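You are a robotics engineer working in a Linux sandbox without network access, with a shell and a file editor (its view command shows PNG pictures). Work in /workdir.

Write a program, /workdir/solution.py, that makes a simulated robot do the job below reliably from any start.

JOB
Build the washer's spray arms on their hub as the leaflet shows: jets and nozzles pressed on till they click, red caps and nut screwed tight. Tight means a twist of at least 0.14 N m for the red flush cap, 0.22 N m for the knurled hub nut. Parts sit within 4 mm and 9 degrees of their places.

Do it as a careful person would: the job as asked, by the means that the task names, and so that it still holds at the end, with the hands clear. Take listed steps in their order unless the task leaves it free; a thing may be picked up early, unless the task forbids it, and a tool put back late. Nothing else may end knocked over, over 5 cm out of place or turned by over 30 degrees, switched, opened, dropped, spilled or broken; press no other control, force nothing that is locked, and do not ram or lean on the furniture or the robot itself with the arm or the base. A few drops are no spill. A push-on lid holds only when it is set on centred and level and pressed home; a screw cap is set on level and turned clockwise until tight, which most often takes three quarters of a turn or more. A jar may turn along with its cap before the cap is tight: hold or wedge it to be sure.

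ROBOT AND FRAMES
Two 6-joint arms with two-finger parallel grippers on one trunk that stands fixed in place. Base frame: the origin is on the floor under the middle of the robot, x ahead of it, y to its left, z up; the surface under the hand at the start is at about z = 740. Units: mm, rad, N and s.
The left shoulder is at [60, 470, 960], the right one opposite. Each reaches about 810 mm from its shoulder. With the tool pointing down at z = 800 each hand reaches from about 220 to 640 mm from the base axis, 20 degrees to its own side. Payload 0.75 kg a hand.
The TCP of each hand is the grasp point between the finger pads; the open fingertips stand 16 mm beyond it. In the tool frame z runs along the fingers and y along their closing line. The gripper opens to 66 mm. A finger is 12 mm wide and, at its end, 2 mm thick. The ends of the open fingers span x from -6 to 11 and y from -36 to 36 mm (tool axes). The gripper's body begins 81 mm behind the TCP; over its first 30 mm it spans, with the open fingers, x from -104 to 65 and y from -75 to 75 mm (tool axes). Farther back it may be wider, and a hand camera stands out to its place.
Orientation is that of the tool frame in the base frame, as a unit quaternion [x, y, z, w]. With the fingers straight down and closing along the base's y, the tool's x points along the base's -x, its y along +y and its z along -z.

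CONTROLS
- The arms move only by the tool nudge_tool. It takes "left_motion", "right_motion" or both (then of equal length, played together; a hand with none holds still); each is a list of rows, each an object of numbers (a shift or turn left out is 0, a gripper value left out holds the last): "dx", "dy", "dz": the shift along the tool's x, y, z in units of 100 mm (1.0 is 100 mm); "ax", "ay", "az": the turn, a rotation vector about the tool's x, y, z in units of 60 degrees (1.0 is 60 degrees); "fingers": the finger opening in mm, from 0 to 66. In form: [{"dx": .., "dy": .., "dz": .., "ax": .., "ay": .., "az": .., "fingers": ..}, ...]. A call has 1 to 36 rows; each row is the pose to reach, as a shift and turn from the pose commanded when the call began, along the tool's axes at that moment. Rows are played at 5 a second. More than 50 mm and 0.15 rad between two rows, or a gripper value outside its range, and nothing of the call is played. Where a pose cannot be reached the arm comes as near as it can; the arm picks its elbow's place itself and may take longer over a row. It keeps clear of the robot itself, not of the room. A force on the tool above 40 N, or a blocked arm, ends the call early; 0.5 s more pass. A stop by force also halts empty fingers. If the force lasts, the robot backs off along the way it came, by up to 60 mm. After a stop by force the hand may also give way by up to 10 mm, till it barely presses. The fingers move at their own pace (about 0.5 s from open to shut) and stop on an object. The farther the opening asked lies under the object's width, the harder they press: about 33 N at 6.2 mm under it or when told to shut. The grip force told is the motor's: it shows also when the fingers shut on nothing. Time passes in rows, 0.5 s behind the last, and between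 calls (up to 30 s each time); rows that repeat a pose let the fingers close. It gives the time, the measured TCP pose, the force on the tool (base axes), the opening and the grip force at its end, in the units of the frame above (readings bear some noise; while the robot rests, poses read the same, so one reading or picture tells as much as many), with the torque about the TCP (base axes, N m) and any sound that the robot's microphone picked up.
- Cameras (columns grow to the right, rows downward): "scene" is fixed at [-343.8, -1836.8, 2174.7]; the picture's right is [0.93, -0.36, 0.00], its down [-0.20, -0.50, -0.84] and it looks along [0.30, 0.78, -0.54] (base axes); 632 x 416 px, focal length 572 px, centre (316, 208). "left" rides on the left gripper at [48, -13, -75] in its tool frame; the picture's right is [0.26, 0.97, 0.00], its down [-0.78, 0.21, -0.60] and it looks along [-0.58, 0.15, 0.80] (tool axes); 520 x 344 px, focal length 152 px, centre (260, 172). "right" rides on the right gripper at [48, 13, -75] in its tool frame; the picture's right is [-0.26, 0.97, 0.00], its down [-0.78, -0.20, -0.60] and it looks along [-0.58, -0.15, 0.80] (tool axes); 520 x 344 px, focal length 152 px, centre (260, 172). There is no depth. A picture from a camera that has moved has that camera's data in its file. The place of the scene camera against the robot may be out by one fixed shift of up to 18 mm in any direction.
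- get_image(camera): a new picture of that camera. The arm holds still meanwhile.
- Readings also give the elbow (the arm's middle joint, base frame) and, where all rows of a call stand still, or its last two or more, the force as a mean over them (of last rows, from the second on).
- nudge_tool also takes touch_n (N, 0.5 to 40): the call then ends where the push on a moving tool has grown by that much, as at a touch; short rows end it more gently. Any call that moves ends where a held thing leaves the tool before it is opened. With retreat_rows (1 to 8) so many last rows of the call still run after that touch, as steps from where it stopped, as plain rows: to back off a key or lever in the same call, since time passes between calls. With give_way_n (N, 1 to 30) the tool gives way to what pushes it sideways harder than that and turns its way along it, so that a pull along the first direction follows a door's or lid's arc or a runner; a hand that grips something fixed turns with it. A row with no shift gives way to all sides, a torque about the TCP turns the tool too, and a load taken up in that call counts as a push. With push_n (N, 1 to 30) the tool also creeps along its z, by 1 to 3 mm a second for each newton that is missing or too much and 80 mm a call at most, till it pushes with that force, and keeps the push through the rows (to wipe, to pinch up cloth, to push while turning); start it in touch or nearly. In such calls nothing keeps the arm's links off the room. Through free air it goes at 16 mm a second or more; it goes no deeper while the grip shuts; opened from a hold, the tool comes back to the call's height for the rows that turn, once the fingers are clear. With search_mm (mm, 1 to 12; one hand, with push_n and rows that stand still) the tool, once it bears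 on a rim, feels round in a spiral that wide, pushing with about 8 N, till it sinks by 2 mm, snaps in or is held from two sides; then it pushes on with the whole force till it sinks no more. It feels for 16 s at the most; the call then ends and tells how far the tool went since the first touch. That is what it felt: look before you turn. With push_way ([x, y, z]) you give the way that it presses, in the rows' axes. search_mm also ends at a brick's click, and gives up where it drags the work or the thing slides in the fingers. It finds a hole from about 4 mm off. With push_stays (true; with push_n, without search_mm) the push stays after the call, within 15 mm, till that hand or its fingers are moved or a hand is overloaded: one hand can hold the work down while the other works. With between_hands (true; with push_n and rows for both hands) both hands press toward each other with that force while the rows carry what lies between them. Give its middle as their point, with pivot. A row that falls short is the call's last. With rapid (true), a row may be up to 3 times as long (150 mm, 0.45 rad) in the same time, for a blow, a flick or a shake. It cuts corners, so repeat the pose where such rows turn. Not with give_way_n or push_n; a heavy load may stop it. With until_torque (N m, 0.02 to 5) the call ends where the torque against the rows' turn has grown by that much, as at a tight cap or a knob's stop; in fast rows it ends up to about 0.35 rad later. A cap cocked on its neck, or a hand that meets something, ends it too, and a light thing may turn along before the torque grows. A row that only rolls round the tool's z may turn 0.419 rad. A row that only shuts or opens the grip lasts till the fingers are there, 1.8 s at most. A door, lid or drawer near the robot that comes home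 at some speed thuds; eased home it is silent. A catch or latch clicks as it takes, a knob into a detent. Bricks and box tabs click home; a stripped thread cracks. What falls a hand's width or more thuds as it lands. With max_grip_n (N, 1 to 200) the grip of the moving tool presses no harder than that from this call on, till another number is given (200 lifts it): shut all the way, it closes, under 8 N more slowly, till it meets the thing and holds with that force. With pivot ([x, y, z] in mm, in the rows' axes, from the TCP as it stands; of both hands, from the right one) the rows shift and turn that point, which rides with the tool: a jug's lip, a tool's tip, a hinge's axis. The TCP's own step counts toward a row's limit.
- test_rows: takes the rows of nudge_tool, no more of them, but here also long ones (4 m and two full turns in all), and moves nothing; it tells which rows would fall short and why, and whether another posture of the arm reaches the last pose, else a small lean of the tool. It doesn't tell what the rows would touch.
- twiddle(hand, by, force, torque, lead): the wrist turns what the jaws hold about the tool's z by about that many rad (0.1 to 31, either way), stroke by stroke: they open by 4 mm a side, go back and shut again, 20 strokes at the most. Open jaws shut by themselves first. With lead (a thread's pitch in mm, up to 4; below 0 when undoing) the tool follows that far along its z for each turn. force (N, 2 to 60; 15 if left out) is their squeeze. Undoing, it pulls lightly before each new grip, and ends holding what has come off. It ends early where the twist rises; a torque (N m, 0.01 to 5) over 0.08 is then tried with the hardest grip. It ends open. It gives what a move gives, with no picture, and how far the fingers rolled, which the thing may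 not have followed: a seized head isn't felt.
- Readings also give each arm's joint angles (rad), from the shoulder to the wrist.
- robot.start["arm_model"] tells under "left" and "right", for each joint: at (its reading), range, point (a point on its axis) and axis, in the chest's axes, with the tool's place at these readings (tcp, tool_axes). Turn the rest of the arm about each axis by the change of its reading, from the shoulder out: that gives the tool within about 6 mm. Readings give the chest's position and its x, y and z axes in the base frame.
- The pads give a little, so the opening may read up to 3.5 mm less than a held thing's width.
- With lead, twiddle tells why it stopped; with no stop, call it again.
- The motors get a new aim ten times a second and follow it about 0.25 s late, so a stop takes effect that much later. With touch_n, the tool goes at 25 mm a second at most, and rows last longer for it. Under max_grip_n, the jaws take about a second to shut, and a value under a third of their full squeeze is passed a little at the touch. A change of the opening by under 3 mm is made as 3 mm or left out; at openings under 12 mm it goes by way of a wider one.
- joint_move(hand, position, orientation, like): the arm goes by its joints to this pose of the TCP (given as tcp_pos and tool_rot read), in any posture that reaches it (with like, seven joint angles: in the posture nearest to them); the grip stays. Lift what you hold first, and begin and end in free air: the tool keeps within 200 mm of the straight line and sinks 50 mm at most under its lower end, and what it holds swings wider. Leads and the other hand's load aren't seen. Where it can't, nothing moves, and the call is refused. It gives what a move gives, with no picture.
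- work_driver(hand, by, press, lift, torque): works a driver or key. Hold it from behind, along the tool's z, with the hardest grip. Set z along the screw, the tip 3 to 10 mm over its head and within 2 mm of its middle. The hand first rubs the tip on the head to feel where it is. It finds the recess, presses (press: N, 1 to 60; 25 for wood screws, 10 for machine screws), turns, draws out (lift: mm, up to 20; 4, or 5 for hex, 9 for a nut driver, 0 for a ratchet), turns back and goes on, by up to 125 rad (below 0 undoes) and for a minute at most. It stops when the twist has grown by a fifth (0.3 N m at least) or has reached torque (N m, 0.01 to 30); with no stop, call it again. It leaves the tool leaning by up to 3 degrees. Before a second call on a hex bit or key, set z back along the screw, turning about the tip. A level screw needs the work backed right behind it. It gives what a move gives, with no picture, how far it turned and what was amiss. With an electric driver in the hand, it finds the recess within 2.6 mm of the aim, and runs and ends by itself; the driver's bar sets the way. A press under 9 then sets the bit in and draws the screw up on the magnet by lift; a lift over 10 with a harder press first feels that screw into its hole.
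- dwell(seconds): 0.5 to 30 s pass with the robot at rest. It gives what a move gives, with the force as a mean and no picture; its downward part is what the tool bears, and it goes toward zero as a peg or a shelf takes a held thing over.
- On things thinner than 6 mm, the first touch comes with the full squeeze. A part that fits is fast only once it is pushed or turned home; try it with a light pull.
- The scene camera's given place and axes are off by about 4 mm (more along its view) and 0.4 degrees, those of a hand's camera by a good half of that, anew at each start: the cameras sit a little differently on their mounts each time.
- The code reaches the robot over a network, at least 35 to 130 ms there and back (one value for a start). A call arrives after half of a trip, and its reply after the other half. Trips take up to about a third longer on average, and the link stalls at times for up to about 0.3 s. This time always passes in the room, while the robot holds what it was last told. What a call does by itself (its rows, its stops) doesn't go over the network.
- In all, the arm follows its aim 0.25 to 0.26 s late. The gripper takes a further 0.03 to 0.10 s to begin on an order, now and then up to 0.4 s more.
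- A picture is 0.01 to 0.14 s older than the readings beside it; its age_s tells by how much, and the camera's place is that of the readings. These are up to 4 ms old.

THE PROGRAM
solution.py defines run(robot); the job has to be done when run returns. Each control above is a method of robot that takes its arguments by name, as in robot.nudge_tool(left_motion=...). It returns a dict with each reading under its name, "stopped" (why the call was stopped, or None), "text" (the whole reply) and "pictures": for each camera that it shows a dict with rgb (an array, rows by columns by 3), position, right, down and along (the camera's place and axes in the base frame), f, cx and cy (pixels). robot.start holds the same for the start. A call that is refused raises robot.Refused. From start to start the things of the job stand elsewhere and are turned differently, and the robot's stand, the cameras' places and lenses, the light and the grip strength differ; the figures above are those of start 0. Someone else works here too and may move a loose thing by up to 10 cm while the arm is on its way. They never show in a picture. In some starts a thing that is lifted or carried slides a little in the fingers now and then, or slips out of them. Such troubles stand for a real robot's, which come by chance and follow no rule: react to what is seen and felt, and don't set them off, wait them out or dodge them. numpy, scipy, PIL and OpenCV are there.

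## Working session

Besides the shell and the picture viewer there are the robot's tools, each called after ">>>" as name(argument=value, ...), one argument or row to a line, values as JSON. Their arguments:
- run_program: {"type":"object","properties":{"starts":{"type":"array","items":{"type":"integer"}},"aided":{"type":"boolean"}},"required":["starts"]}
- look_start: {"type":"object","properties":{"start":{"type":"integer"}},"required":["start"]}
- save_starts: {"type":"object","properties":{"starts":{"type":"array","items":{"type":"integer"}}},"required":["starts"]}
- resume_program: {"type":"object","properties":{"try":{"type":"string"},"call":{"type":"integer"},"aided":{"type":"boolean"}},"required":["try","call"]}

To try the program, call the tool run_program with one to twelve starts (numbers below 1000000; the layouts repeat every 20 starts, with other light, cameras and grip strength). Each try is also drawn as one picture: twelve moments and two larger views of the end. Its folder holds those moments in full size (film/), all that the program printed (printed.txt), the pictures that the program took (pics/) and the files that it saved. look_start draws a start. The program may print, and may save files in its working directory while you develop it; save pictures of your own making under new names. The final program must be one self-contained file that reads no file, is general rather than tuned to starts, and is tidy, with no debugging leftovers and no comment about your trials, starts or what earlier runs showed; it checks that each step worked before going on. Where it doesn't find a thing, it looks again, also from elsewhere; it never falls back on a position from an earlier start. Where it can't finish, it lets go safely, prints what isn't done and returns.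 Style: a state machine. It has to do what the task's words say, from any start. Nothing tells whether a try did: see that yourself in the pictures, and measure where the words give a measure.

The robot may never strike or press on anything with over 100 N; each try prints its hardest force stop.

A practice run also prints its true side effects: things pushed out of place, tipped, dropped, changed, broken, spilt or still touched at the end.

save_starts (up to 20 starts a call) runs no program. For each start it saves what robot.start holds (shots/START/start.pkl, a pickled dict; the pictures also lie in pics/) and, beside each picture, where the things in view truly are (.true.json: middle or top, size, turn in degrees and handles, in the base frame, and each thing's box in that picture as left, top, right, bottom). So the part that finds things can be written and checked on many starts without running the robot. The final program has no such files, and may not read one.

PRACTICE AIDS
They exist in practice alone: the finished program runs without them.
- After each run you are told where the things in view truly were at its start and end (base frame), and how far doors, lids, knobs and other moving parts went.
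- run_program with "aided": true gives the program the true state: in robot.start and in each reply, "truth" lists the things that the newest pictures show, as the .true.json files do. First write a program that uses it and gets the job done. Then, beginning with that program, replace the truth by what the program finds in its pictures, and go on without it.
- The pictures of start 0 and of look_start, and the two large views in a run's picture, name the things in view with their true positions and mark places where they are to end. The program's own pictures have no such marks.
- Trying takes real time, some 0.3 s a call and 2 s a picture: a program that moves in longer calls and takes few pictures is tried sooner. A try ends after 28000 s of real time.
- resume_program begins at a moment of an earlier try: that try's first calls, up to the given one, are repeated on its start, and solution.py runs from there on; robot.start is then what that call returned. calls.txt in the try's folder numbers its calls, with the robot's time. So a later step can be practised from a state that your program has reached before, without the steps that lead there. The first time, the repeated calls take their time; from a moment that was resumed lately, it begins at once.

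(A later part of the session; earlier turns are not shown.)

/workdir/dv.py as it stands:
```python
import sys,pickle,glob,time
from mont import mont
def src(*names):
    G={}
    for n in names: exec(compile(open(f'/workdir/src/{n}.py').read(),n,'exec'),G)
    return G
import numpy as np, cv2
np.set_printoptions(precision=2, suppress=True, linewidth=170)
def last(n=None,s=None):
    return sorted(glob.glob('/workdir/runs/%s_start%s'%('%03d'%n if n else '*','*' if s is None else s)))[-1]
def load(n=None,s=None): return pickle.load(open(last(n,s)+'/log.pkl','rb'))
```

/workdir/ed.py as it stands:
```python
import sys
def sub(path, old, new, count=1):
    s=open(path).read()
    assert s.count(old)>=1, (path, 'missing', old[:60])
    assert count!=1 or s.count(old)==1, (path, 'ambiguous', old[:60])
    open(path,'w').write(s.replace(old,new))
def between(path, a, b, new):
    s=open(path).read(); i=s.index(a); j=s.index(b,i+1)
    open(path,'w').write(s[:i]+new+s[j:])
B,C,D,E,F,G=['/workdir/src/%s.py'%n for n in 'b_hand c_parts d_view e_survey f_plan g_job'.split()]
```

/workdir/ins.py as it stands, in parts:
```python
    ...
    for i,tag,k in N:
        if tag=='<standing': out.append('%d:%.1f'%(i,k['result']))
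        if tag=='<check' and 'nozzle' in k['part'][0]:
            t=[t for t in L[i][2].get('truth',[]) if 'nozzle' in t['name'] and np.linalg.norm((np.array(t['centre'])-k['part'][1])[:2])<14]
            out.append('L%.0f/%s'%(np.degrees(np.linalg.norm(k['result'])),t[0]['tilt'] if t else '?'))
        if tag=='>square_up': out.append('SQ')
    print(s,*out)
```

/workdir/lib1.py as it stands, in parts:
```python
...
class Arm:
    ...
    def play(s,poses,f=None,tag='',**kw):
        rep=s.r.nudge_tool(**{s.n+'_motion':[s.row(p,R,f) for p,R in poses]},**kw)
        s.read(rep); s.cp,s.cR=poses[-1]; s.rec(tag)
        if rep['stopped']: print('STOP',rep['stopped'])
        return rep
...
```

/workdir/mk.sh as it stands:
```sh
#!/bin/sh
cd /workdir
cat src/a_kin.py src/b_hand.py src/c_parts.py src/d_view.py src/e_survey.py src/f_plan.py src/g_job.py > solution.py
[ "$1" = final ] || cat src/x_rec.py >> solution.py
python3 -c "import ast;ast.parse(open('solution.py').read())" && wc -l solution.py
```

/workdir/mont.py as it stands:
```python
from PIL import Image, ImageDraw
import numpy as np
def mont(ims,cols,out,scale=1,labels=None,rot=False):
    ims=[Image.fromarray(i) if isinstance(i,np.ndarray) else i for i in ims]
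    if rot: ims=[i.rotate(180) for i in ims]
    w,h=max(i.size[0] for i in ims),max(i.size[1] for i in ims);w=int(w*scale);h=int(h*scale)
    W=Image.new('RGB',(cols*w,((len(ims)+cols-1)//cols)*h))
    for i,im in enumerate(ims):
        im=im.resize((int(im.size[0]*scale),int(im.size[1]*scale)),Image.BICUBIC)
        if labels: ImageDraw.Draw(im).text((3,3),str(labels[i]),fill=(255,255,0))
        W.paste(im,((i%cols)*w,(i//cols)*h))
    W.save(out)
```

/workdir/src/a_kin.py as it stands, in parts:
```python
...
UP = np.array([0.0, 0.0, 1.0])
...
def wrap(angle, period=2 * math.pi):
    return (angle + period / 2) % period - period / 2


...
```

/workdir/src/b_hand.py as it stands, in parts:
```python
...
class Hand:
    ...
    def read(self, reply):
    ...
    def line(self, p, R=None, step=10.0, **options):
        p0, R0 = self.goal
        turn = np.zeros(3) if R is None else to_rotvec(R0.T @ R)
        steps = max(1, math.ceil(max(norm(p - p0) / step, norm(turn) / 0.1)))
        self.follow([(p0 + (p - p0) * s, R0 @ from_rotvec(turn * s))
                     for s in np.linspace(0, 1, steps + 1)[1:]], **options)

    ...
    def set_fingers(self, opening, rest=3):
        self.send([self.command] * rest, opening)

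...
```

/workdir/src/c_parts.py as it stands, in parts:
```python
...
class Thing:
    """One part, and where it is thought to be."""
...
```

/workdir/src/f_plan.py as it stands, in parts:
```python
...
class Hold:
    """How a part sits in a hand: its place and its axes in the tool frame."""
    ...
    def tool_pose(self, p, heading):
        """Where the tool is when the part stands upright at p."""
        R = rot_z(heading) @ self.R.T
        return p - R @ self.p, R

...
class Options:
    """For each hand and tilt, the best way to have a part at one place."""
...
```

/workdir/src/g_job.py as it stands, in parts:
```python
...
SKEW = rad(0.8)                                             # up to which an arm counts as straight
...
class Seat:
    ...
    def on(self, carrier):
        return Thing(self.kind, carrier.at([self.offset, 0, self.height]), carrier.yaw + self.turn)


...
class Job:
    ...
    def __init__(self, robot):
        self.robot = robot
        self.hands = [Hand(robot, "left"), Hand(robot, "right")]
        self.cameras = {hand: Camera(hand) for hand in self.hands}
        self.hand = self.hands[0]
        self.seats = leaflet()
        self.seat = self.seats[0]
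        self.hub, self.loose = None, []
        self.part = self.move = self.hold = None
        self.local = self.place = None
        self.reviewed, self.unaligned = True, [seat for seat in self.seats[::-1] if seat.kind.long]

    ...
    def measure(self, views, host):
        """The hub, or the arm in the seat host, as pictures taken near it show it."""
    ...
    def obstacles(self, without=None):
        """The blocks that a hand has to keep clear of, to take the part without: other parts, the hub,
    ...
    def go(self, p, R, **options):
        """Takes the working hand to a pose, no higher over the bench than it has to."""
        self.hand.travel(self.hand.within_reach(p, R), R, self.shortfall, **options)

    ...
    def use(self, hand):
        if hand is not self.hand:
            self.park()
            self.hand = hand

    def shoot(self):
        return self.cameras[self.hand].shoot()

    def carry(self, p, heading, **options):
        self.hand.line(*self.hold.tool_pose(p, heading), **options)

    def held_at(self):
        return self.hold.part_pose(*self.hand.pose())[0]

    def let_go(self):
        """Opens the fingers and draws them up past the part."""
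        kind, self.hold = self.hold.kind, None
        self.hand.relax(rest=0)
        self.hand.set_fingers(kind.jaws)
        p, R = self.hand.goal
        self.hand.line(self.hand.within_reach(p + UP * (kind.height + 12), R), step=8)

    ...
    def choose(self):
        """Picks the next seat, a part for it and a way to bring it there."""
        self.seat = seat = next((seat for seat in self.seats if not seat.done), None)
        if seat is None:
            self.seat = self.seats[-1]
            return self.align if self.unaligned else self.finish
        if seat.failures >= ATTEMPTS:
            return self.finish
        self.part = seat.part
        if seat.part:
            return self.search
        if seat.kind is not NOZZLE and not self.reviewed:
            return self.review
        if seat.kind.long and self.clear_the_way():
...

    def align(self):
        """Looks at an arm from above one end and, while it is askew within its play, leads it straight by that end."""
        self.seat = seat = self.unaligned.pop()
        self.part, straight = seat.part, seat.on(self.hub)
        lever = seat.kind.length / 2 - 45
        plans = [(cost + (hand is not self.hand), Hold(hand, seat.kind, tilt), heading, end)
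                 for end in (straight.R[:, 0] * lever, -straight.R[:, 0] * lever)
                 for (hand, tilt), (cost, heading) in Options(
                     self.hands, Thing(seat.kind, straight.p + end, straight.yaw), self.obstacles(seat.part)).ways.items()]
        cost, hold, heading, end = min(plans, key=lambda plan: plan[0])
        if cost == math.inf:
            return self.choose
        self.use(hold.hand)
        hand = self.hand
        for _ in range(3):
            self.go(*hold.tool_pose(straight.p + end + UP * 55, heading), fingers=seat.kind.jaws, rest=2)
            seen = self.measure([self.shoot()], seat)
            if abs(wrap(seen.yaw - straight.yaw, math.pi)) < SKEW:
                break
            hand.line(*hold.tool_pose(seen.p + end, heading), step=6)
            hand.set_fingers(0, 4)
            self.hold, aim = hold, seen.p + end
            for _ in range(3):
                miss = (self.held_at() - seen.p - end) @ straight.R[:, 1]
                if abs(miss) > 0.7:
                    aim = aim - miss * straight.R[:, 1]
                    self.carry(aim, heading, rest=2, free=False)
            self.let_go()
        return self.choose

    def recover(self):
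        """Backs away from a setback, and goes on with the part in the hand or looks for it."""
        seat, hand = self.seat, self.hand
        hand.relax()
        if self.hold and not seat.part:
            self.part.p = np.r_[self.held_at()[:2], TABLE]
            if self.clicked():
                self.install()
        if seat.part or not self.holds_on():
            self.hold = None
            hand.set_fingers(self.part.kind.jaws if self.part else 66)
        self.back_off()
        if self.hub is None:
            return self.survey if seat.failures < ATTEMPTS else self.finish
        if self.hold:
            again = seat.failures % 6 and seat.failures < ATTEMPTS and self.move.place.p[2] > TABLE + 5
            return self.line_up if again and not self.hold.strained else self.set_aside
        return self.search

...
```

```bash
cd /workdir && cat > /tmp/e.py <<'EOF'
from ed import *
between(G,'    def align(self):','    def recover(self):','''    def align(self):
        """Leads the arms straight where they are askew within their play."""
        self.aligned, self.part = True, self.seat.part
        for seat in self.seats:
            if seat.kind.long:
                self.lead_straight(seat)
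        return self.choose

    def lead_straight(self, seat):
        """Looks at an arm from above one end and leads it by that end. That may ease the nut, which is then tried again."""
        straight, lever = seat.on(self.hub), seat.kind.length / 2 - 45
        plans = [(cost + (hand is not self.hand), Hold(hand, seat.kind, tilt), heading, end)
                 for end in (straight.R[:, 0] * lever, -straight.R[:, 0] * lever)
                 for (hand, tilt), (cost, heading) in Options(
                     self.hands, Thing(seat.kind, straight.p + end, straight.yaw), self.obstacles(seat.part)).ways.items()]
        cost, hold, heading, end = min(plans, key=lambda plan: plan[0])
        if cost == math.inf:
            return
        self.use(hold.hand)
        for _ in range(3):
            self.go(*hold.tool_pose(straight.p + end + UP * 55, heading), fingers=seat.kind.jaws, rest=2)
            seen = self.measure([self.shoot()], seat)
            if abs(wrap(seen.yaw - straight.yaw, math.pi)) < SKEW:
                break
            self.seats[-1].done = False
            self.hand.line(*hold.tool_pose(seen.p + end, heading), step=6)
            self.hand.set_fingers(0, 4)
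            self.hold, aim = hold, seen.p + end
            for _ in range(3):
                miss = (self.held_at() - seen.p - end) @ straight.R[:, 1]
                if abs(miss) > 0.7:
                    aim = aim - miss * straight.R[:, 1]
                    self.carry(aim, heading, rest=2, free=False)
            self.let_go()

''')
sub(G,'self.reviewed, self.unaligned = True, [seat for seat in self.seats[::-1] if seat.kind.long]','self.reviewed, self.aligned = True, False')
sub(G,'return self.align if self.unaligned else self.finish','return self.finish if self.aligned else self.align')
EOF
PYTHONPATH=. python3 /tmp/e.py && ./mk.sh && sed -i "s/out.append('%d:%.1f'%(i,k\['result'\]))/out.append('%d:%.1f,%.0f'%(i,k['result'][0],np.degrees(k['result'][1] or 0)))/" ins.py && python3 - <<'EOF'
s=open('/workdir/ins.py').read()
i=s.index("        if tag=='<check'"); j=s.index("        if tag=='>square_up'")
open('/workdir/ins.py','w').write(s[:i]+s[j:])
EOF
cat ins.py; df -h /workdir | tail -1; du -sh runs; cp -r src old/src_040
```

```text
1873 solution.py
# review / lean results: ins.py run start...
from dv import *
for s in sys.argv[2:]:
    L,N=load(int(sys.argv[1]),int(s)); out=[]
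    for i,tag,k in N:
        if tag=='<standing': out.append('%d:%.1f,%.0f'%(i,k['result'][0],np.degrees(k['result'][1] or 0)))
        if tag=='>square_up': out.append('SQ')
    print(s,*out)
/dev/vda        252G  5.9G   76G   8% /
4.2G	runs
```

>>> run_program(
  starts=[32,33,34,35,36,37,38,39,40,41,42,43],
  aided=true,
)

```text
start 32: the program ran to its end; ended at 2263 s after 1375 calls; force stops 0; side effects: none; picture: runs/040_start32/film.png
truly, at the start (base frame, mm): grey wash arm middle [453.0, 224.0, 756.0], turned -8.0 degrees; black rinse arm middle [470.0, -290.0, 752.0], turned 0.0 degrees; green spacer middle [646.0, -103.0, 753.0], turned -62.0 degrees; white thrust ring middle [455.0, -222.0, 744.0], turned -32.0 degrees; white thrust ring middle [314.0, -22.0, 744.0], turned -47.0 degrees; blue jet middle [423.0, 62.0, 749.0], turned 152.0 degrees; blue jet middle [289.0, 99.0, 749.0], turned 5.0 degrees; blue jet middle [574.0, 145.0, 749.0], turned -144.0 degrees; blue jet middle [372.0, -36.0, 749.0], turned -135.0 degrees; red flush cap middle [494.0, 78.0, 748.0], turned -115.0 degrees; red flush cap middle [440.0, 373.0, 748.0], turned -46.0 degrees; yellow nozzle middle [391.0, -363.0, 748.0], turned 120.0 degrees; yellow nozzle middle [501.0, -133.0, 748.0], turned 89.0 degrees; yellow nozzle middle [422.0, -420.0, 748.0], turned -149.0 degrees; yellow nozzle middle [559.0, -75.0, 748.0], turned -141.0 degrees; yellow nozzle middle [299.0, -137.0, 748.0], turned 83.0 degrees
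truly, at the end (base frame, mm): grey wash arm middle [470.0, -50.0, 795.0], turned -91.0 degrees; black rinse arm middle [470.0, -50.0, 841.0], turned 0.0 degrees; green spacer middle [470.0, -50.0, 816.0], turned -22.0 degrees; white thrust ring middle [471.0, -50.0, 849.0], turned -122.0 degrees; blue jet middle [469.0, -145.0, 812.0], turned -179.0 degrees; blue jet middle [470.0, -100.0, 812.0], turned -9.0 degrees; blue jet middle [471.0, 45.0, 812.0], turned -155.0 degrees; blue jet middle [471.0, 0.0, 812.0], turned -124.0 degrees; red flush cap middle [469.0, -203.0, 811.0], turned 122.0 degrees; red flush cap middle [472.0, 103.0, 811.0], turned -77.0 degrees; yellow nozzle middle [340.0, -49.0, 853.0], turned 104.0 degrees; yellow nozzle middle [520.0, -51.0, 853.0], turned -58.0 degrees; yellow nozzle middle [600.0, -51.0, 853.0], turned -75.0 degrees; yellow nozzle middle [560.0, -51.0, 853.0], turned 19.0 degrees; yellow nozzle middle [380.0, -50.0, 853.0], turned 111.0 degrees; knurled hub nut middle [470.0, -50.0, 862.0], turned -178.0 degrees
wash arm: the red cap is not where it was
The spray arms are built.

start 33: the program ran to its end; ended at 2133 s after 1364 calls; force stops 0; side effects: none; picture: runs/040_start33/film.png
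truly, at the start (base frame, mm): grey wash arm middle [449.0, 150.0, 756.0], turned -2.0 degrees; black rinse arm middle [393.0, -351.0, 752.0], turned -92.0 degrees; green spacer middle [562.0, -214.0, 753.0], turned -83.0 degrees; white thrust ring middle [283.0, 58.0, 744.0], turned 171.0 degrees; white thrust ring middle [359.0, -105.0, 744.0], turned -5.0 degrees; blue jet middle [495.0, 55.0, 749.0], turned 173.0 degrees; blue jet middle [588.0, 229.0, 749.0], turned -152.0 degrees; blue jet middle [541.0, 271.0, 749.0], turned 6.0 degrees; blue jet middle [448.0, 64.0, 749.0], turned -16.0 degrees; red flush cap middle [389.0, 384.0, 748.0], turned 136.0 degrees; yellow nozzle middle [570.0, -313.0, 748.0], turned -150.0 degrees; yellow nozzle middle [634.0, -188.0, 748.0], turned 99.0 degrees; yellow nozzle middle [306.0, -409.0, 748.0], turned -16.0 degrees; yellow nozzle middle [509.0, -276.0, 748.0], turned -19.0 degrees; yellow nozzle middle [531.0, -321.0, 748.0], turned -106.0 degrees; knurled hub nut middle [584.0, -48.0, 748.0], turned 147.0 degrees
truly, at the end (base frame, mm): grey wash arm middle [470.0, -100.0, 795.0], turned -90.0 degrees; black rinse arm middle [470.0, -100.0, 841.0], turned 180.0 degrees; green spacer middle [471.0, -100.0, 816.0], turned -50.0 degrees; white thrust ring middle [469.0, -100.0, 849.0], turned -59.0 degrees; blue jet middle [470.0, -150.0, 812.0], turned 116.0 degrees; blue jet middle [470.0, -195.0, 812.0], turned -55.0 degrees; red flush cap middle [471.0, 53.0, 811.0], turned 176.0 degrees; red flush cap middle [469.0, -253.0, 811.0], turned 51.0 degrees; yellow nozzle middle [520.0, -100.0, 854.0], turned -127.0 degrees; yellow nozzle middle [600.0, -101.0, 854.0], turned 110.0 degrees; yellow nozzle middle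 [340.0, -99.0, 853.0], turned -90.0 degrees; yellow nozzle middle [559.0, -100.0, 854.0], turned -129.0 degrees; knurled hub nut middle [470.0, -100.0, 862.0], turned -157.0 degrees; red clip middle [400.0, -715.0, 752.0], turned -90.0 degrees; blue tray middle [460.0, 670.0, 755.0], turned -90.0 degrees; blue stacking post middle [470.0, -720.0, 775.0], turned -90.0 degrees
white ring: it jams on the shaft
wash arm: it meets something above its seat
wash arm: it meets something above its seat
red cap: it stood on the rim
yellow nozzle: it did not click
yellow nozzle: it did not click
The spray arms are built.

start 34: the program ran to its end; ended at 142 s after 85 calls; force stops 0; side effects: none; picture: runs/040_start34/film.png
truly, at the start (base frame, mm): grey wash arm middle [485.0, 249.0, 756.0], turned -1.0 degrees; black rinse arm middle [487.0, -233.0, 752.0], turned 10.0 degrees; green spacer middle [575.0, -1.0, 753.0], turned 55.0 degrees; white thrust ring middle [418.0, 177.0, 744.0], turned 90.0 degrees; white thrust ring middle [601.0, -137.0, 744.0], turned 93.0 degrees; blue jet middle [581.0, 168.0, 749.0], turned 113.0 degrees; blue jet middle [381.0, 350.0, 749.0], turned -33.0 degrees; blue jet middle [537.0, 134.0, 749.0], turned -2.0 degrees; blue jet middle [570.0, 320.0, 749.0], turned -11.0 degrees; red flush cap middle [335.0, 47.0, 748.0], turned 176.0 degrees; red flush cap middle [621.0, 337.0, 748.0], turned 153.0 degrees; yellow nozzle middle [298.0, -323.0, 748.0], turned 66.0 degrees; yellow nozzle middle [489.0, -363.0, 748.0], turned -18.0 degrees; yellow nozzle middle [585.0, -336.0, 748.0], turned 56.0 degrees; knurled hub nut middle [371.0, -89.0, 748.0], turned 44.0 degrees
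truly, at the end (base frame, mm): grey wash arm middle [485.0, 249.0, 756.0], turned -1.0 degrees; black rinse arm middle [487.0, -233.0, 752.0], turned 10.0 degrees; green spacer middle [575.0, -1.0, 753.0], turned 55.0 degrees; white thrust ring middle [418.0, 177.0, 744.0], turned 90.0 degrees; white thrust ring middle [601.0, -137.0, 744.0], turned 93.0 degrees; blue jet middle [581.0, 168.0, 749.0], turned 113.0 degrees; blue jet middle [537.0, 134.0, 749.0], turned -2.0 degrees; red flush cap middle [335.0, 47.0, 748.0], turned 176.0 degrees; yellow nozzle middle [298.0, -323.0, 748.0], turned 66.0 degrees; yellow nozzle middle [489.0, -363.0, 748.0], turned -18.0 degrees; yellow nozzle middle [571.0, -50.0, 748.0], turned 95.0 degrees; yellow nozzle middle [531.0, -87.0, 748.0], turned 123.0 degrees; yellow nozzle middle [629.0, -33.0, 748.0], turned -175.0 degrees; yellow nozzle middle [585.0, -336.0, 748.0], turned 56.0 degrees; knurled hub nut middle [371.0, -89.0, 748.0], turned 44.0 degrees; red clip middle [400.0, -615.0, 752.0], turned -90.0 degrees
white ring: row 1 steps farther than a row can; nothing moved
white ring: row 1 steps farther than a row can; nothing moved
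white ring: row 1 steps farther than a row can; nothing moved
white ring: row 1 steps farther than a row can; nothing moved
white ring: row 1 steps farther than a row can; nothing moved
white ring: row 1 steps farther than a row can; nothing moved
white ring: row 1 steps farther than a row can; nothing moved
white ring: row 1 steps farther than a row can; nothing moved
white ring: row 1 steps farther than a row can; nothing moved
white ring: row 1 steps farther than a row can; nothing moved
white ring: row 1 steps farther than a row can; nothing moved
white ring: row 1 steps farther than a row can; nothing moved
white ring: row 1 steps farther than a row can; nothing moved
white ring: row 1 steps farther than a row can; nothing moved
white ring: row 1 steps farther than a row can; nothing moved
white ring: row 1 steps farther than a row can; nothing moved
white ring: row 1 steps farther than a row can; nothing moved
white ring: row 1 steps farther than a row can; nothing moved
white ring: row 1 steps farther than a row can; nothing moved
white ring: row 1 steps farther than a row can; nothing moved
white ring: row 1 steps farther than a row can; nothing moved
Not done: white ring, wash arm, blue jet, blue jet, blue jet, blue jet, red cap, red cap, green spacer, rinse arm, yellow nozzle, yellow nozzle, yellow nozzle, yellow nozzle, yellow nozzle, yellow nozzle, white ring, hub nut

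start 35: the program ran to its end; ended at 2270 s after 1366 calls; force stops 0; side effects: none; picture: runs/040_start35/film.png
truly, at the start (base frame, mm): grey wash arm middle [520.0, 245.0, 756.0], turned 0.0 degrees; black rinse arm middle [360.0, -339.0, 752.0], turned -84.0 degrees; green spacer middle [507.0, -337.0, 753.0], turned 144.0 degrees; white thrust ring middle [433.0, 63.0, 744.0], turned -113.0 degrees; white thrust ring middle [432.0, 336.0, 744.0], turned 114.0 degrees; blue jet middle [693.0, 438.0, 749.0], turned 81.0 degrees; blue jet middle [515.0, 185.0, 749.0], turned -25.0 degrees; blue jet middle [530.0, 332.0, 749.0], turned -62.0 degrees; blue jet middle [363.0, 157.0, 749.0], turned -142.0 degrees; red flush cap middle [472.0, 440.0, 748.0], turned 81.0 degrees; yellow nozzle middle [389.0, -154.0, 748.0], turned 83.0 degrees; yellow nozzle middle [400.0, -41.0, 748.0], turned 13.0 degrees; yellow nozzle middle [623.0, -79.0, 748.0], turned 134.0 degrees; yellow nozzle middle [515.0, -228.0, 748.0], turned 124.0 degrees; yellow nozzle middle [515.0, -177.0, 748.0], turned -23.0 degrees; yellow nozzle middle [513.0, -139.0, 748.0], turned 120.0 degrees
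truly, at the end (base frame, mm): grey wash arm middle [520.0, 1.0, 795.0], turned -91.0 degrees; black rinse arm middle [520.0, 1.0, 841.0], turned 180.0 degrees; green spacer middle [521.0, 0.0, 816.0], turned -140.0 degrees; white thrust ring middle [519.0, 0.0, 849.0], turned 132.0 degrees; blue jet middle [521.0, 51.0, 812.0], turned 39.0 degrees; blue jet middle [520.0, -49.0, 812.0], turned -27.0 degrees; blue jet middle [521.0, 96.0, 812.0], turned -84.0 degrees; blue jet middle [519.0, -94.0, 812.0], turned -166.0 degrees; red flush cap middle [522.0, 154.0, 811.0], turned 49.0 degrees; red flush cap middle [519.0, -152.0, 811.0], turned 116.0 degrees; yellow nozzle middle [610.0, 0.0, 853.0], turned 77.0 degrees; yellow nozzle middle [570.0, 0.0, 854.0], turned 130.0 degrees; yellow nozzle middle [470.0, 1.0, 854.0], turned 161.0 degrees; knurled hub nut middle [520.0, 0.0, 862.0], turned 6.0 degrees; red clip middle [450.0, -615.0, 752.0], turned -90.0 degrees; blue stacking post middle [520.0, -620.0, 775.0], turned -90.0 degrees
red cap: it stood on the rim
red cap: it stood on the rim
The spray arms are built.

start 36: the program ran to its end; ended at 1964 s after 1235 calls; force stops 0; side effects: none; picture: runs/040_start36/film.png
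truly, at the start (base frame, mm): grey wash arm middle [512.0, 200.0, 756.0], turned 1.0 degrees; black rinse arm middle [444.0, -225.0, 752.0], turned -7.0 degrees; green spacer middle [467.0, -339.0, 753.0], turned -111.0 degrees; white thrust ring middle [441.0, 118.0, 744.0], turned 132.0 degrees; white thrust ring middle [343.0, 290.0, 744.0], turned -8.0 degrees; blue jet middle [585.0, 92.0, 749.0], turned -1.0 degrees; blue jet middle [350.0, 105.0, 749.0], turned -43.0 degrees; red flush cap middle [290.0, 418.0, 748.0], turned 78.0 degrees; red flush cap middle [431.0, 284.0, 748.0], turned 127.0 degrees; yellow nozzle middle [526.0, -110.0, 748.0], turned -33.0 degrees; yellow nozzle middle [312.0, -80.0, 748.0], turned 171.0 degrees; yellow nozzle middle [561.0, -12.0, 748.0], turned -12.0 degrees; yellow nozzle middle [301.0, 29.0, 748.0], turned -53.0 degrees; yellow nozzle middle [287.0, -396.0, 748.0], turned -90.0 degrees; knurled hub nut middle [483.0, -421.0, 748.0], turned -26.0 degrees
truly, at the end (base frame, mm): grey wash arm middle [470.0, 1.0, 795.0], turned -90.0 degrees; black rinse arm middle [470.0, 1.0, 841.0], turned 0.0 degrees; white thrust ring middle [471.0, 0.0, 849.0], turned -53.0 degrees; blue jet middle [470.0, -94.0, 812.0], turned 144.0 degrees; blue jet middle [470.0, -49.0, 812.0], turned -42.0 degrees; blue jet middle [471.0, 96.0, 812.0], turned -131.0 degrees; blue jet middle [471.0, 51.0, 812.0], turned -37.0 degrees; red flush cap middle [469.0, -152.0, 811.0], turned -13.0 degrees; red flush cap middle [471.0, 154.0, 811.0], turned 114.0 degrees; yellow nozzle middle [560.0, 1.0, 854.0], turned 134.0 degrees; yellow nozzle middle [420.0, 1.0, 854.0], turned -31.0 degrees; yellow nozzle middle [520.0, 1.0, 853.0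], turned 67.0 degrees; yellow nozzle middle [600.0, 1.0, 853.0], turned -18.0 degrees; knurled hub nut middle [470.0, 0.0, 862.0], turned 36.0 degrees; red clip middle [400.0, -615.0, 752.0], turned -90.0 degrees; blue stacking post middle [470.0, -620.0, 775.0], turned -90.0 degrees
wash arm: the yellow nozzle is not where it was
The spray arms are built.

start 37: the program ran to its end; ended at 2066 s after 1236 calls; force stops 0; side effects: none; picture: runs/040_start37/film.png
truly, at the start (base frame, mm): grey wash arm middle [506.0, 331.0, 756.0], turned 8.0 degrees; black rinse arm middle [431.0, -178.0, 752.0], turned 1.0 degrees; green spacer middle [369.0, 23.0, 753.0], turned 82.0 degrees; white thrust ring middle [601.0, 12.0, 744.0], turned -55.0 degrees; white thrust ring middle [489.0, -105.0, 744.0], turned -108.0 degrees; blue jet middle [406.0, 212.0, 749.0], turned -9.0 degrees; blue jet middle [541.0, 164.0, 749.0], turned 24.0 degrees; blue jet middle [587.0, 182.0, 749.0], turned 111.0 degrees; red flush cap middle [497.0, 244.0, 748.0], turned -27.0 degrees; red flush cap middle [316.0, 487.0, 748.0], turned 86.0 degrees; yellow nozzle middle [672.0, -247.0, 748.0], turned 59.0 degrees; yellow nozzle middle [529.0, -54.0, 748.0], turned 84.0 degrees; yellow nozzle middle [440.0, -294.0, 748.0], turned 2.0 degrees; yellow nozzle middle [504.0, -373.0, 748.0], turned -53.0 degrees; yellow nozzle middle [575.0, -60.0, 748.0], turned -54.0 degrees; yellow nozzle middle [431.0, -401.0, 748.0], turned 54.0 degrees
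truly, at the end (base frame, mm): grey wash arm middle [470.0, 50.0, 795.0], turned -90.0 degrees; black rinse arm middle [470.0, 50.0, 841.0], turned 179.0 degrees; green spacer middle [471.0, 50.0, 816.0], turned 77.0 degrees; white thrust ring middle [470.0, 50.0, 849.0], turned -76.0 degrees; blue jet middle [470.0, 100.0, 812.0], turned 38.0 degrees; blue jet middle [470.0, 0.0, 812.0], turned 34.0 degrees; blue jet middle [470.0, -45.0, 812.0], turned 84.0 degrees; blue jet middle [471.0, 145.0, 812.0], turned 101.0 degrees; red flush cap middle [470.0, -103.0, 811.0], turned 8.0 degrees; red flush cap middle [471.0, 203.0, 811.0], turned 39.0 degrees; yellow nozzle middle [420.0, 50.0, 853.0], turned 94.0 degrees; yellow nozzle middle [520.0, 49.0, 853.0], turned -168.0 degrees; yellow nozzle middle [600.0, 48.0, 854.0], turned 26.0 degrees; yellow nozzle middle [560.0, 49.0, 854.0], turned -30.0 degrees; knurled hub nut middle [470.0, 50.0, 862.0], turned -172.0 degrees; red clip middle [400.0, -565.0, 752.0], turned -90.0 degrees
wash arm: it meets something above its seat
rinse arm: the right hand was stopped: stopped in row 4 (right hand): the held thing left the tool; the commanded pose is now the
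The spray arms are built.

start 38: the program ran to its end; ended at 2176 s after 1295 calls; force stops 0; side effects: none; picture: runs/040_start38/film.png
truly, at the start (base frame, mm): grey wash arm middle [548.0, 318.0, 756.0], turned -1.0 degrees; black rinse arm middle [580.0, -216.0, 752.0], turned 13.0 degrees; green spacer middle [387.0, -46.0, 753.0], turned -170.0 degrees; white thrust ring middle [711.0, 229.0, 744.0], turned -101.0 degrees; white thrust ring middle [368.0, 75.0, 744.0], turned -95.0 degrees; blue jet middle [367.0, 418.0, 749.0], turned 61.0 degrees; blue jet middle [741.0, 454.0, 749.0], turned -171.0 degrees; blue jet middle [545.0, 379.0, 749.0], turned -100.0 degrees; red flush cap middle [388.0, 233.0, 748.0], turned -22.0 degrees; red flush cap middle [450.0, 479.0, 748.0], turned 6.0 degrees; yellow nozzle middle [347.0, -254.0, 748.0], turned 13.0 degrees; yellow nozzle middle [459.0, -119.0, 748.0], turned 143.0 degrees; yellow nozzle middle [648.0, -50.0, 748.0], turned 157.0 degrees; knurled hub nut middle [454.0, 201.0, 748.0], turned 32.0 degrees
truly, at the end (base frame, mm): grey wash arm middle [520.0, 50.0, 795.0], turned -89.0 degrees; black rinse arm middle [520.0, 50.0, 841.0], turned -180.0 degrees; green spacer middle [521.0, 50.0, 816.0], turned -166.0 degrees; white thrust ring middle [520.0, 51.0, 849.0], turned -92.0 degrees; blue jet middle [522.0, -45.0, 812.0], turned 125.0 degrees; blue jet middle [519.0, 145.0, 812.0], turned 37.0 degrees; blue jet middle [521.0, 0.0, 812.0], turned 103.0 degrees; blue jet middle [520.0, 100.0, 812.0], turned -141.0 degrees; red flush cap middle [523.0, -103.0, 811.0], turned -65.0 degrees; red flush cap middle [518.0, 203.0, 811.0], turned -25.0 degrees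; yellow nozzle middle [570.0, 50.0, 854.0], turned 59.0 degrees; yellow nozzle middle [470.0, 49.0, 854.0], turned -5.0 degrees; yellow nozzle middle [650.0, 50.0, 854.0], turned 161.0 degrees; yellow nozzle middle [610.0, 50.0, 854.0], turned 65.0 degrees; knurled hub nut middle [520.0, 50.0, 862.0], turned -30.0 degrees; red clip middle [450.0, -565.0, 752.0], turned -90.0 degrees
blue jet: it is not seen sitting home
The spray arms are built.

start 39: the program ran to its end; ended at 2283 s after 1271 calls; force stops 0; side effects: none; picture: runs/040_start39/film.png
truly, at the start (base frame, mm): grey wash arm middle [447.0, 299.0, 756.0], turned 0.0 degrees; black rinse arm middle [470.0, -167.0, 752.0], turned -8.0 degrees; green spacer middle [466.0, 160.0, 753.0], turned -161.0 degrees; white thrust ring middle [556.0, -37.0, 744.0], turned 47.0 degrees; white thrust ring middle [590.0, 117.0, 744.0], turned 122.0 degrees; blue jet middle [435.0, 513.0, 749.0], turned 134.0 degrees; blue jet middle [289.0, 367.0, 749.0], turned -56.0 degrees; blue jet middle [451.0, 381.0, 749.0], turned 57.0 degrees; red flush cap middle [319.0, 240.0, 748.0], turned -96.0 degrees; red flush cap middle [275.0, 454.0, 748.0], turned -170.0 degrees; yellow nozzle middle [334.0, -298.0, 748.0], turned 68.0 degrees; yellow nozzle middle [272.0, -52.0, 748.0], turned -42.0 degrees; yellow nozzle middle [268.0, -242.0, 748.0], turned 53.0 degrees; yellow nozzle middle [352.0, -83.0, 748.0], turned -140.0 degrees; yellow nozzle middle [548.0, -249.0, 748.0], turned 84.0 degrees; yellow nozzle middle [344.0, -47.0, 748.0], turned -83.0 degrees
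truly, at the end (base frame, mm): grey wash arm middle [420.0, 50.0, 795.0], turned -91.0 degrees; black rinse arm middle [420.0, 50.0, 841.0], turned 177.0 degrees; red flush cap middle [418.0, -103.0, 811.0], turned -125.0 degrees; knurled hub nut middle [420.0, 50.0, 862.0], turned 37.0 degrees; red clip middle [350.0, -565.0, 752.0], turned -90.0 degrees; blue stacking post middle [420.0, -570.0, 775.0], turned -90.0 degrees; green divider middle [415.0, -636.0, 776.0], turned 0.0 degrees; blue stacking post middle [490.0, -570.0, 775.0], turned -90.0 degrees; divider stand middle [415.0, -690.0, 753.0], turned -90.0 degrees; blue tray middle [410.0, 820.0, 755.0], turned -90.0 degrees
white ring: it jams on the shaft
rinse arm: the right hand was stopped: stopped in row 16 (right hand): the held thing left the tool; the commanded pose is now th
yellow nozzle: it did not click
yellow nozzle: it did not click
hub nut: the fingers shut to 31 mm
hub nut: the fingers shut to 31 mm
hub nut: the fingers shut to 31 mm
hub nut: the fingers shut to 31 mm
hub nut: the fingers shut to 31 mm
hub nut: the fingers shut to 31 mm
hub nut: the fingers shut to 30 mm
hub nut: the fingers shut to 31 mm
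hub nut: the fingers shut to 31 mm
hub nut: the fingers shut to 31 mm
hub nut: the fingers shut to 31 mm
hub nut: the fingers shut to 31 mm
hub nut: the fingers shut to 31 mm
hub nut: the fingers shut to 31 mm
hub nut: the hub nut is not where it was
Not done: hub nut

start 40: the program ran to its end; ended at 1882 s after 1168 calls; force stops 0; side effects: none; picture: runs/040_start40/film.png
truly, at the start (base frame, mm): grey wash arm middle [501.0, 338.0, 756.0], turned 1.0 degrees; black rinse arm middle [430.0, -178.0, 752.0], turned 0.0 degrees; green spacer middle [437.0, -243.0, 753.0], turned -52.0 degrees; white thrust ring middle [555.0, 261.0, 744.0], turned 20.0 degrees; white thrust ring middle [629.0, 213.0, 744.0], turned 131.0 degrees; blue jet middle [385.0, 593.0, 749.0], turned 18.0 degrees; blue jet middle [502.0, 415.0, 749.0], turned 17.0 degrees; blue jet middle [695.0, 466.0, 749.0], turned -66.0 degrees; blue jet middle [390.0, 462.0, 749.0], turned -26.0 degrees; red flush cap middle [331.0, 469.0, 748.0], turned -65.0 degrees; red flush cap middle [604.0, 432.0, 748.0], turned -29.0 degrees; yellow nozzle middle [425.0, -129.0, 748.0], turned 18.0 degrees; yellow nozzle middle [321.0, -24.0, 748.0], turned 177.0 degrees; yellow nozzle middle [548.0, -225.0, 748.0], turned -10.0 degrees; yellow nozzle middle [323.0, 143.0, 748.0], turned 46.0 degrees; yellow nozzle middle [372.0, 148.0, 748.0], turned -154.0 degrees
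truly, at the end (base frame, mm): grey wash arm middle [470.0, 100.0, 795.0], turned -90.0 degrees; black rinse arm middle [470.0, 100.0, 841.0], turned -180.0 degrees; green spacer middle [470.0, 100.0, 816.0], turned -47.0 degrees; white thrust ring middle [470.0, 100.0, 849.0], turned 76.0 degrees; blue jet middle [470.0, 150.0, 812.0], turned -71.0 degrees; blue jet middle [470.0, 50.0, 812.0], turned -69.0 degrees; blue jet middle [469.0, 5.0, 812.0], turned -117.0 degrees; blue jet middle [471.0, 195.0, 812.0], turned -72.0 degrees; red flush cap middle [469.0, -53.0, 811.0], turned -36.0 degrees; red flush cap middle [471.0, 253.0, 811.0], turned -55.0 degrees; yellow nozzle middle [380.0, 99.0, 854.0], turned -9.0 degrees; yellow nozzle middle [600.0, 101.0, 854.0], turned 168.0 degrees; yellow nozzle middle [420.0, 99.0, 854.0], turned -10.0 degrees; yellow nozzle middle [520.0, 100.0, 853.0], turned 73.0 degrees; yellow nozzle middle [560.0, 100.0, 853.0], turned -108.0 degrees; yellow nozzle middle [340.0, 99.0, 854.0], turned -71.0 degrees
yellow nozzle: it did not click
The spray arms are built.

start 41: the program ran to its end; ended at 2006 s after 1235 calls; force stops 0; side effects: none; picture: runs/040_start41/film.png
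truly, at the start (base frame, mm): grey wash arm middle [437.0, 307.0, 756.0], turned -1.0 degrees; black rinse arm middle [460.0, -231.0, 752.0], turned -14.0 degrees; green spacer middle [306.0, -10.0, 753.0], turned 120.0 degrees; white thrust ring middle [601.0, -19.0, 744.0], turned -166.0 degrees; white thrust ring middle [269.0, 162.0, 744.0], turned 145.0 degrees; blue jet middle [365.0, 196.0, 749.0], turned -1.0 degrees; blue jet middle [360.0, 399.0, 749.0], turned -67.0 degrees; blue jet middle [302.0, 429.0, 749.0], turned 138.0 degrees; red flush cap middle [603.0, 376.0, 748.0], turned -114.0 degrees; red flush cap middle [406.0, 506.0, 748.0], turned -67.0 degrees; yellow nozzle middle [285.0, -174.0, 748.0], turned -11.0 degrees; yellow nozzle middle [405.0, -342.0, 748.0], turned 163.0 degrees; yellow nozzle middle [290.0, -429.0, 748.0], turned 55.0 degrees; yellow nozzle middle [511.0, 45.0, 748.0], turned -99.0 degrees; knurled hub nut middle [307.0, 94.0, 748.0], turned -5.0 degrees
truly, at the end (base frame, mm): grey wash arm middle [420.0, 50.0, 795.0], turned -90.0 degrees; black rinse arm middle [420.0, 51.0, 841.0], turned 180.0 degrees; green spacer middle [421.0, 50.0, 816.0], turned 123.0 degrees; white thrust ring middle [419.0, 50.0, 849.0], turned 148.0 degrees; blue jet middle [420.0, 100.0, 812.0], turned -118.0 degrees; blue jet middle [421.0, 0.0, 812.0], turned -71.0 degrees; blue jet middle [419.0, 145.0, 812.0], turned -95.0 degrees; blue jet middle [421.0, -45.0, 812.0], turned 172.0 degrees; red flush cap middle [421.0, -103.0, 811.0], turned -124.0 degrees; red flush cap middle [419.0, 203.0, 811.0], turned -111.0 degrees; yellow nozzle middle [550.0, 50.0, 854.0], turned 32.0 degrees; yellow nozzle middle [470.0, 50.0,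 854.0], turned 115.0 degrees; yellow nozzle middle [370.0, 51.0, 854.0], turned 25.0 degrees; yellow nozzle middle [510.0, 50.0, 854.0], turned 25.0 degrees; knurled hub nut middle [420.0, 50.0, 862.0], turned -10.0 degrees; red clip middle [350.0, -565.0, 752.0], turned -90.0 degrees
red cap: the red cap is not where it was
The spray arms are built.

start 42: the program ran to its end; ended at 2196 s after 1339 calls; force stops 0; side effects: none; picture: runs/040_start42/film.png
truly, at the start (base frame, mm): grey wash arm middle [462.0, 221.0, 756.0], turned 5.0 degrees; black rinse arm middle [443.0, -259.0, 752.0], turned -14.0 degrees; green spacer middle [385.0, 142.0, 753.0], turned 96.0 degrees; white thrust ring middle [464.0, 398.0, 744.0], turned 47.0 degrees; white thrust ring middle [616.0, 135.0, 744.0], turned 77.0 degrees; blue jet middle [474.0, -172.0, 749.0], turned 102.0 degrees; blue jet middle [389.0, 362.0, 749.0], turned -146.0 degrees; blue jet middle [436.0, 298.0, 749.0], turned -53.0 degrees; blue jet middle [411.0, 55.0, 749.0], turned 126.0 degrees; red flush cap middle [528.0, 77.0, 748.0], turned -147.0 degrees; red flush cap middle [547.0, 345.0, 748.0], turned -171.0 degrees; yellow nozzle middle [311.0, -390.0, 748.0], turned -65.0 degrees; yellow nozzle middle [361.0, -37.0, 748.0], turned -99.0 degrees; yellow nozzle middle [355.0, -100.0, 748.0], turned 34.0 degrees; yellow nozzle middle [386.0, -154.0, 748.0], turned 43.0 degrees; knurled hub nut middle [365.0, -365.0, 748.0], turned -17.0 degrees
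truly, at the end (base frame, mm): grey wash arm middle [470.0, -50.0, 795.0], turned -91.0 degrees; black rinse arm middle [470.0, -50.0, 841.0], turned 1.0 degrees; green spacer middle [470.0, -50.0, 816.0], turned 98.0 degrees; white thrust ring middle [469.0, -50.0, 849.0], turned 50.0 degrees; blue jet middle [471.0, 0.0, 812.0], turned 156.0 degrees; blue jet middle [469.0, -145.0, 812.0], turned 141.0 degrees; blue jet middle [471.0, 45.0, 812.0], turned -73.0 degrees; blue jet middle [470.0, -100.0, 812.0], turned 147.0 degrees; red flush cap middle [472.0, 103.0, 811.0], turned -148.0 degrees; red flush cap middle [469.0, -203.0, 811.0], turned 105.0 degrees; yellow nozzle middle [420.0, -51.0, 853.0], turned -103.0 degrees; knurled hub nut middle [470.0, -50.0, 862.0], turned 29.0 degrees; red clip middle [400.0, -665.0, 752.0], turned -90.0 degrees; blue stacking post middle [470.0, -670.0, 775.0], turned -90.0 degrees; green divider middle [465.0, -736.0, 776.0], turned 0.0 degrees; blue tray middle [460.0, 720.0, 755.0], turned -90.0 degrees
The spray arms are built.

start 43: the program ran to its end; ended at 2129 s after 1345 calls; force stops 0; side effects: none; picture: runs/040_start43/film.png
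truly, at the start (base frame, mm): grey wash arm middle [531.0, 258.0, 756.0], turned -6.0 degrees; black rinse arm middle [456.0, -233.0, 752.0], turned 178.0 degrees; green spacer middle [400.0, -137.0, 753.0], turned -148.0 degrees; white thrust ring middle [659.0, -64.0, 744.0], turned 34.0 degrees; white thrust ring middle [448.0, 141.0, 744.0], turned 172.0 degrees; blue jet middle [610.0, 113.0, 749.0], turned 3.0 degrees; blue jet middle [541.0, 112.0, 749.0], turned 164.0 degrees; blue jet middle [552.0, 54.0, 749.0], turned 141.0 degrees; blue jet middle [412.0, 371.0, 749.0], turned 19.0 degrees; red flush cap middle [609.0, 41.0, 748.0], turned -111.0 degrees; red flush cap middle [322.0, 263.0, 748.0], turned 34.0 degrees; yellow nozzle middle [455.0, -289.0, 748.0], turned -41.0 degrees; yellow nozzle middle [450.0, -334.0, 748.0], turned -159.0 degrees; yellow nozzle middle [331.0, -397.0, 748.0], turned 35.0 degrees; yellow nozzle middle [360.0, -43.0, 748.0], turned 113.0 degrees; knurled hub nut middle [573.0, -45.0, 748.0], turned 75.0 degrees
truly, at the end (base frame, mm): grey wash arm middle [470.0, 0.0, 795.0], turned -90.0 degrees; black rinse arm middle [470.0, 0.0, 841.0], turned -179.0 degrees; green spacer middle [470.0, 0.0, 816.0], turned -98.0 degrees; blue jet middle [470.0, -95.0, 812.0], turned -155.0 degrees; red flush cap middle [470.0, -153.0, 811.0], turned 169.0 degrees; yellow nozzle middle [380.0, -1.0, 854.0], turned 19.0 degrees; yellow nozzle middle [340.0, -1.0, 853.0], turned 157.0 degrees; yellow nozzle middle [420.0, 0.0, 853.0], turned 80.0 degrees; red clip middle [400.0, -615.0, 752.0], turned -90.0 degrees; blue stacking post middle [470.0, -620.0, 775.0], turned -90.0 degrees; green divider middle [465.0, -686.0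, 776.0], turned 0.0 degrees; blue stacking post middle [540.0, -620.0, 775.0], turned -90.0 degrees; divider stand middle [465.0, -740.0, 753.0], turned -90.0 degrees; blue tray middle [460.0, 770.0, 755.0], turned -90.0 degrees
yellow nozzle: it did not click
hub nut: it does not go on
The spray arms are built.
```

```bash
cd /workdir && cat tr.py | head -40; python3 - <<'EOF'
from dv import *
L,N=load(40,34)
for i,(n,kw,r) in enumerate(L):
    if i>72 and i<92:
        if isinstance(r,str): print(i,n,r,{k:(len(v),{a:round(b,2) for a,b in v[0].items()}) if isinstance(v,list) else v for k,v in kw.items()})
        else: print(i,n,list(kw)[:1],r['left_tcp_pos'],r['left_joint angles'],r['right_tcp_pos'],r['right_joint angles'],r['stopped'])
for i,t,k in N:
    if i>75 and i<90: print(i,t,k.get('hand'),k.get('error',''))
EOF
```

```text
# trace: tr.py run start [from_call to_call] [-d drives] [-a adjusts]
from dv import *
from scipy.spatial.transform import Rotation as Rot
a=[x for x in sys.argv[1:] if not x.startswith('-')]; fl=''.join(x for x in sys.argv[1:] if x.startswith('-'))
L,N=load(int(a[0]),int(a[1])); lo=int(a[2]) if len(a)>2 else 0; hi=int(a[3]) if len(a)>3 else 10**9
def tm(i):
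    while not isinstance(L[i][2],dict) or 'time_s' not in L[i][2]: i-=1
    return L[i][2]['time_s']
f=lambda v,n=1:'['+' '.join('%.*f'%(n,x) for x in v)+']'
rv=lambda R:f(np.degrees(Rot.from_matrix(R).as_rotvec()))
hold=None
TOP='survey choose fetch put_down line_up slide_on press start_thread tighten search recover finish inspect check set_on set_aside take_up square_up stand_up'.split()
for i,tag,k in N:
    if 'hold' in k: hold=k['hold']
    if not lo<=i<=hi: continue
    if tag=='drive':
        if 'd' in fl:
            p,R=k['pose']; g,Rg=k['goal']
            print('   %d drive'%i,k['hand'][0],'at',f(p+(R@hold[0] if hold else 0)),'miss',f(p-g),rv(R@Rg.T),'F',f(k['force'],0),'T',f(k['torque'],2),'op %.1f'%k['opening'],'' if k['push'] is None else 'push %.0f'%np.linalg.norm(k['push']),L[i][2].get('heard','') if isinstance(L[i][2],dict) else L[i][2])
    elif tag=='adjust':
        if 'a' in fl:
            for b,c in zip(k['before'],k['after']): print('   %d adj'%i,c[0],f(c[1]),'moved',f(c[1]-b[1]),rv(c[2]@b[2].T),'m %.2f'%c[3])
    elif tag[0]=='!': print(i,'%.0fs'%tm(i),tag,k['error'][:150])
    elif tag[0]=='>' and (tag[1:] in TOP or 's' in fl):
        if tag=='>choose' and 's' not in fl: continue
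        m=k['move']
        print(i,'%.0fs'%tm(i),tag,k['args'] and f(k['args']) or '',k['hand'][0],'seat',k['seat'],*([k['part'][0],f(k['part'][1]),'cost %.1f %s tilt %.0f pick %.0f place'%(m[0],m[1],np.degrees(m[2]),np.degrees(m[3])),f(m[4][1]),'%.0f'%np.degrees(m[5])] if tag=='>fetch' else []))
    elif tag=='<look_at_load' and 'a' in fl: print('   %d hold'%i,f(k['hold'][0]),rv(k['hold'][1]))
73 nudge_tool row 1 steps farther than a row can; nothing moved {'left_motion': (16, {'dx': -0.45, 'dy': 0.23, 'dz': -0.07, 'ax': -0.08, 'ay': -0.22, 'az': -0.13})}
74 nudge_tool row 1 steps farther than a row can; nothing moved {'left_motion': (16, {'dx': -0.45, 'dy': 0.23, 'dz': -0.07, 'ax': -0.08, 'ay': -0.22, 'az': -0.13})}
75 nudge_tool row 1 steps farther than a row can; nothing moved {'left_motion': (16, {'dx': -0.45, 'dy': 0.23, 'dz': -0.07, 'ax': -0.08, 'ay': -0.22, 'az': -0.13})}
76 nudge_tool row 1 steps farther than a row can; nothing moved {'left_motion': (16, {'dx': -0.45, 'dy': 0.23, 'dz': -0.07, 'ax': -0.08, 'ay': -0.22, 'az': -0.13})}
77 nudge_tool row 1 steps farther than a row can; nothing moved {'left_motion': (16, {'dx': -0.45, 'dy': 0.23, 'dz': -0.07, 'ax': -0.08, 'ay': -0.22, 'az': -0.13})}
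78 nudge_tool row 1 steps farther than a row can; nothing moved {'left_motion': (16, {'dx': -0.45, 'dy': 0.23, 'dz': -0.07, 'ax': -0.08, 'ay': -0.22, 'az': -0.13})}
79 nudge_tool row 1 steps farther than a row can; nothing moved {'left_motion': (16, {'dx': -0.45, 'dy': 0.23, 'dz': -0.07, 'ax': -0.08, 'ay': -0.22, 'az': -0.13})}
80 nudge_tool row 1 steps farther than a row can; nothing moved {'left_motion': (16, {'dx': -0.45, 'dy': 0.23, 'dz': -0.07, 'ax': -0.08, 'ay': -0.22, 'az': -0.13})}
81 nudge_tool row 1 steps farther than a row can; nothing moved {'left_motion': (16, {'dx': -0.45, 'dy': 0.23, 'dz': -0.07, 'ax': -0.08, 'ay': -0.22, 'az': -0.13})}
82 nudge_tool row 1 steps farther than a row can; nothing moved {'left_motion': (16, {'dx': -0.45, 'dy': 0.23, 'dz': -0.07, 'ax': -0.08, 'ay': -0.22, 'az': -0.13})}
83 nudge_tool row 1 steps farther than a row can; nothing moved {'left_motion': (16, {'dx': -0.45, 'dy': 0.23, 'dz': -0.07, 'ax': -0.08, 'ay': -0.22, 'az': -0.13})}
84 nudge_tool row 1 steps farther than a row can; nothing moved {'left_motion': (16, {'dx': -0.45, 'dy': 0.23, 'dz': -0.07, 'ax': -0.08, 'ay': -0.22, 'az': -0.13})}
85 nudge_tool row 1 steps farther than a row can; nothing moved {'left_motion': (36, {'dx': -0.44, 'dy': 0.25, 'dz': -0.08, 'ax': -0.07, 'ay': -0.21, 'az': -0.12})}
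76 drive left 
76 !recover left Refused('row 1 steps farther than a row can; nothing moved')
76 >recover left 
77 drive left 
77 !recover left Refused('row 1 steps farther than a row can; nothing moved')
77 >recover left 
78 drive left 
78 !recover left Refused('row 1 steps farther than a row can; nothing moved')
78 >recover left 
79 drive left 
79 !recover left Refused('row 1 steps farther than a row can; nothing moved')
79 >recover left 
80 drive left 
80 !recover left Refused('row 1 steps farther than a row can; nothing moved')
80 >recover left 
81 drive left 
81 !recover left Refused('row 1 steps farther than a row can; nothing moved')
81 >recover left 
82 drive left 
82 !recover left Refused('row 1 steps farther than a row can; nothing moved')
82 >recover left 
83 drive left 
83 !recover left Refused('row 1 steps farther than a row can; nothing moved')
83 >recover left 
84 drive left 
84 !recover left Refused('row 1 steps farther than a row can; nothing moved')
84 >finish left 
84 >park left 
85 drive left 
85 !park left Refused('row 1 steps farther than a row can; nothing moved')
85 !finish left Refused('row 1 steps farther than a row can; nothing moved')
```

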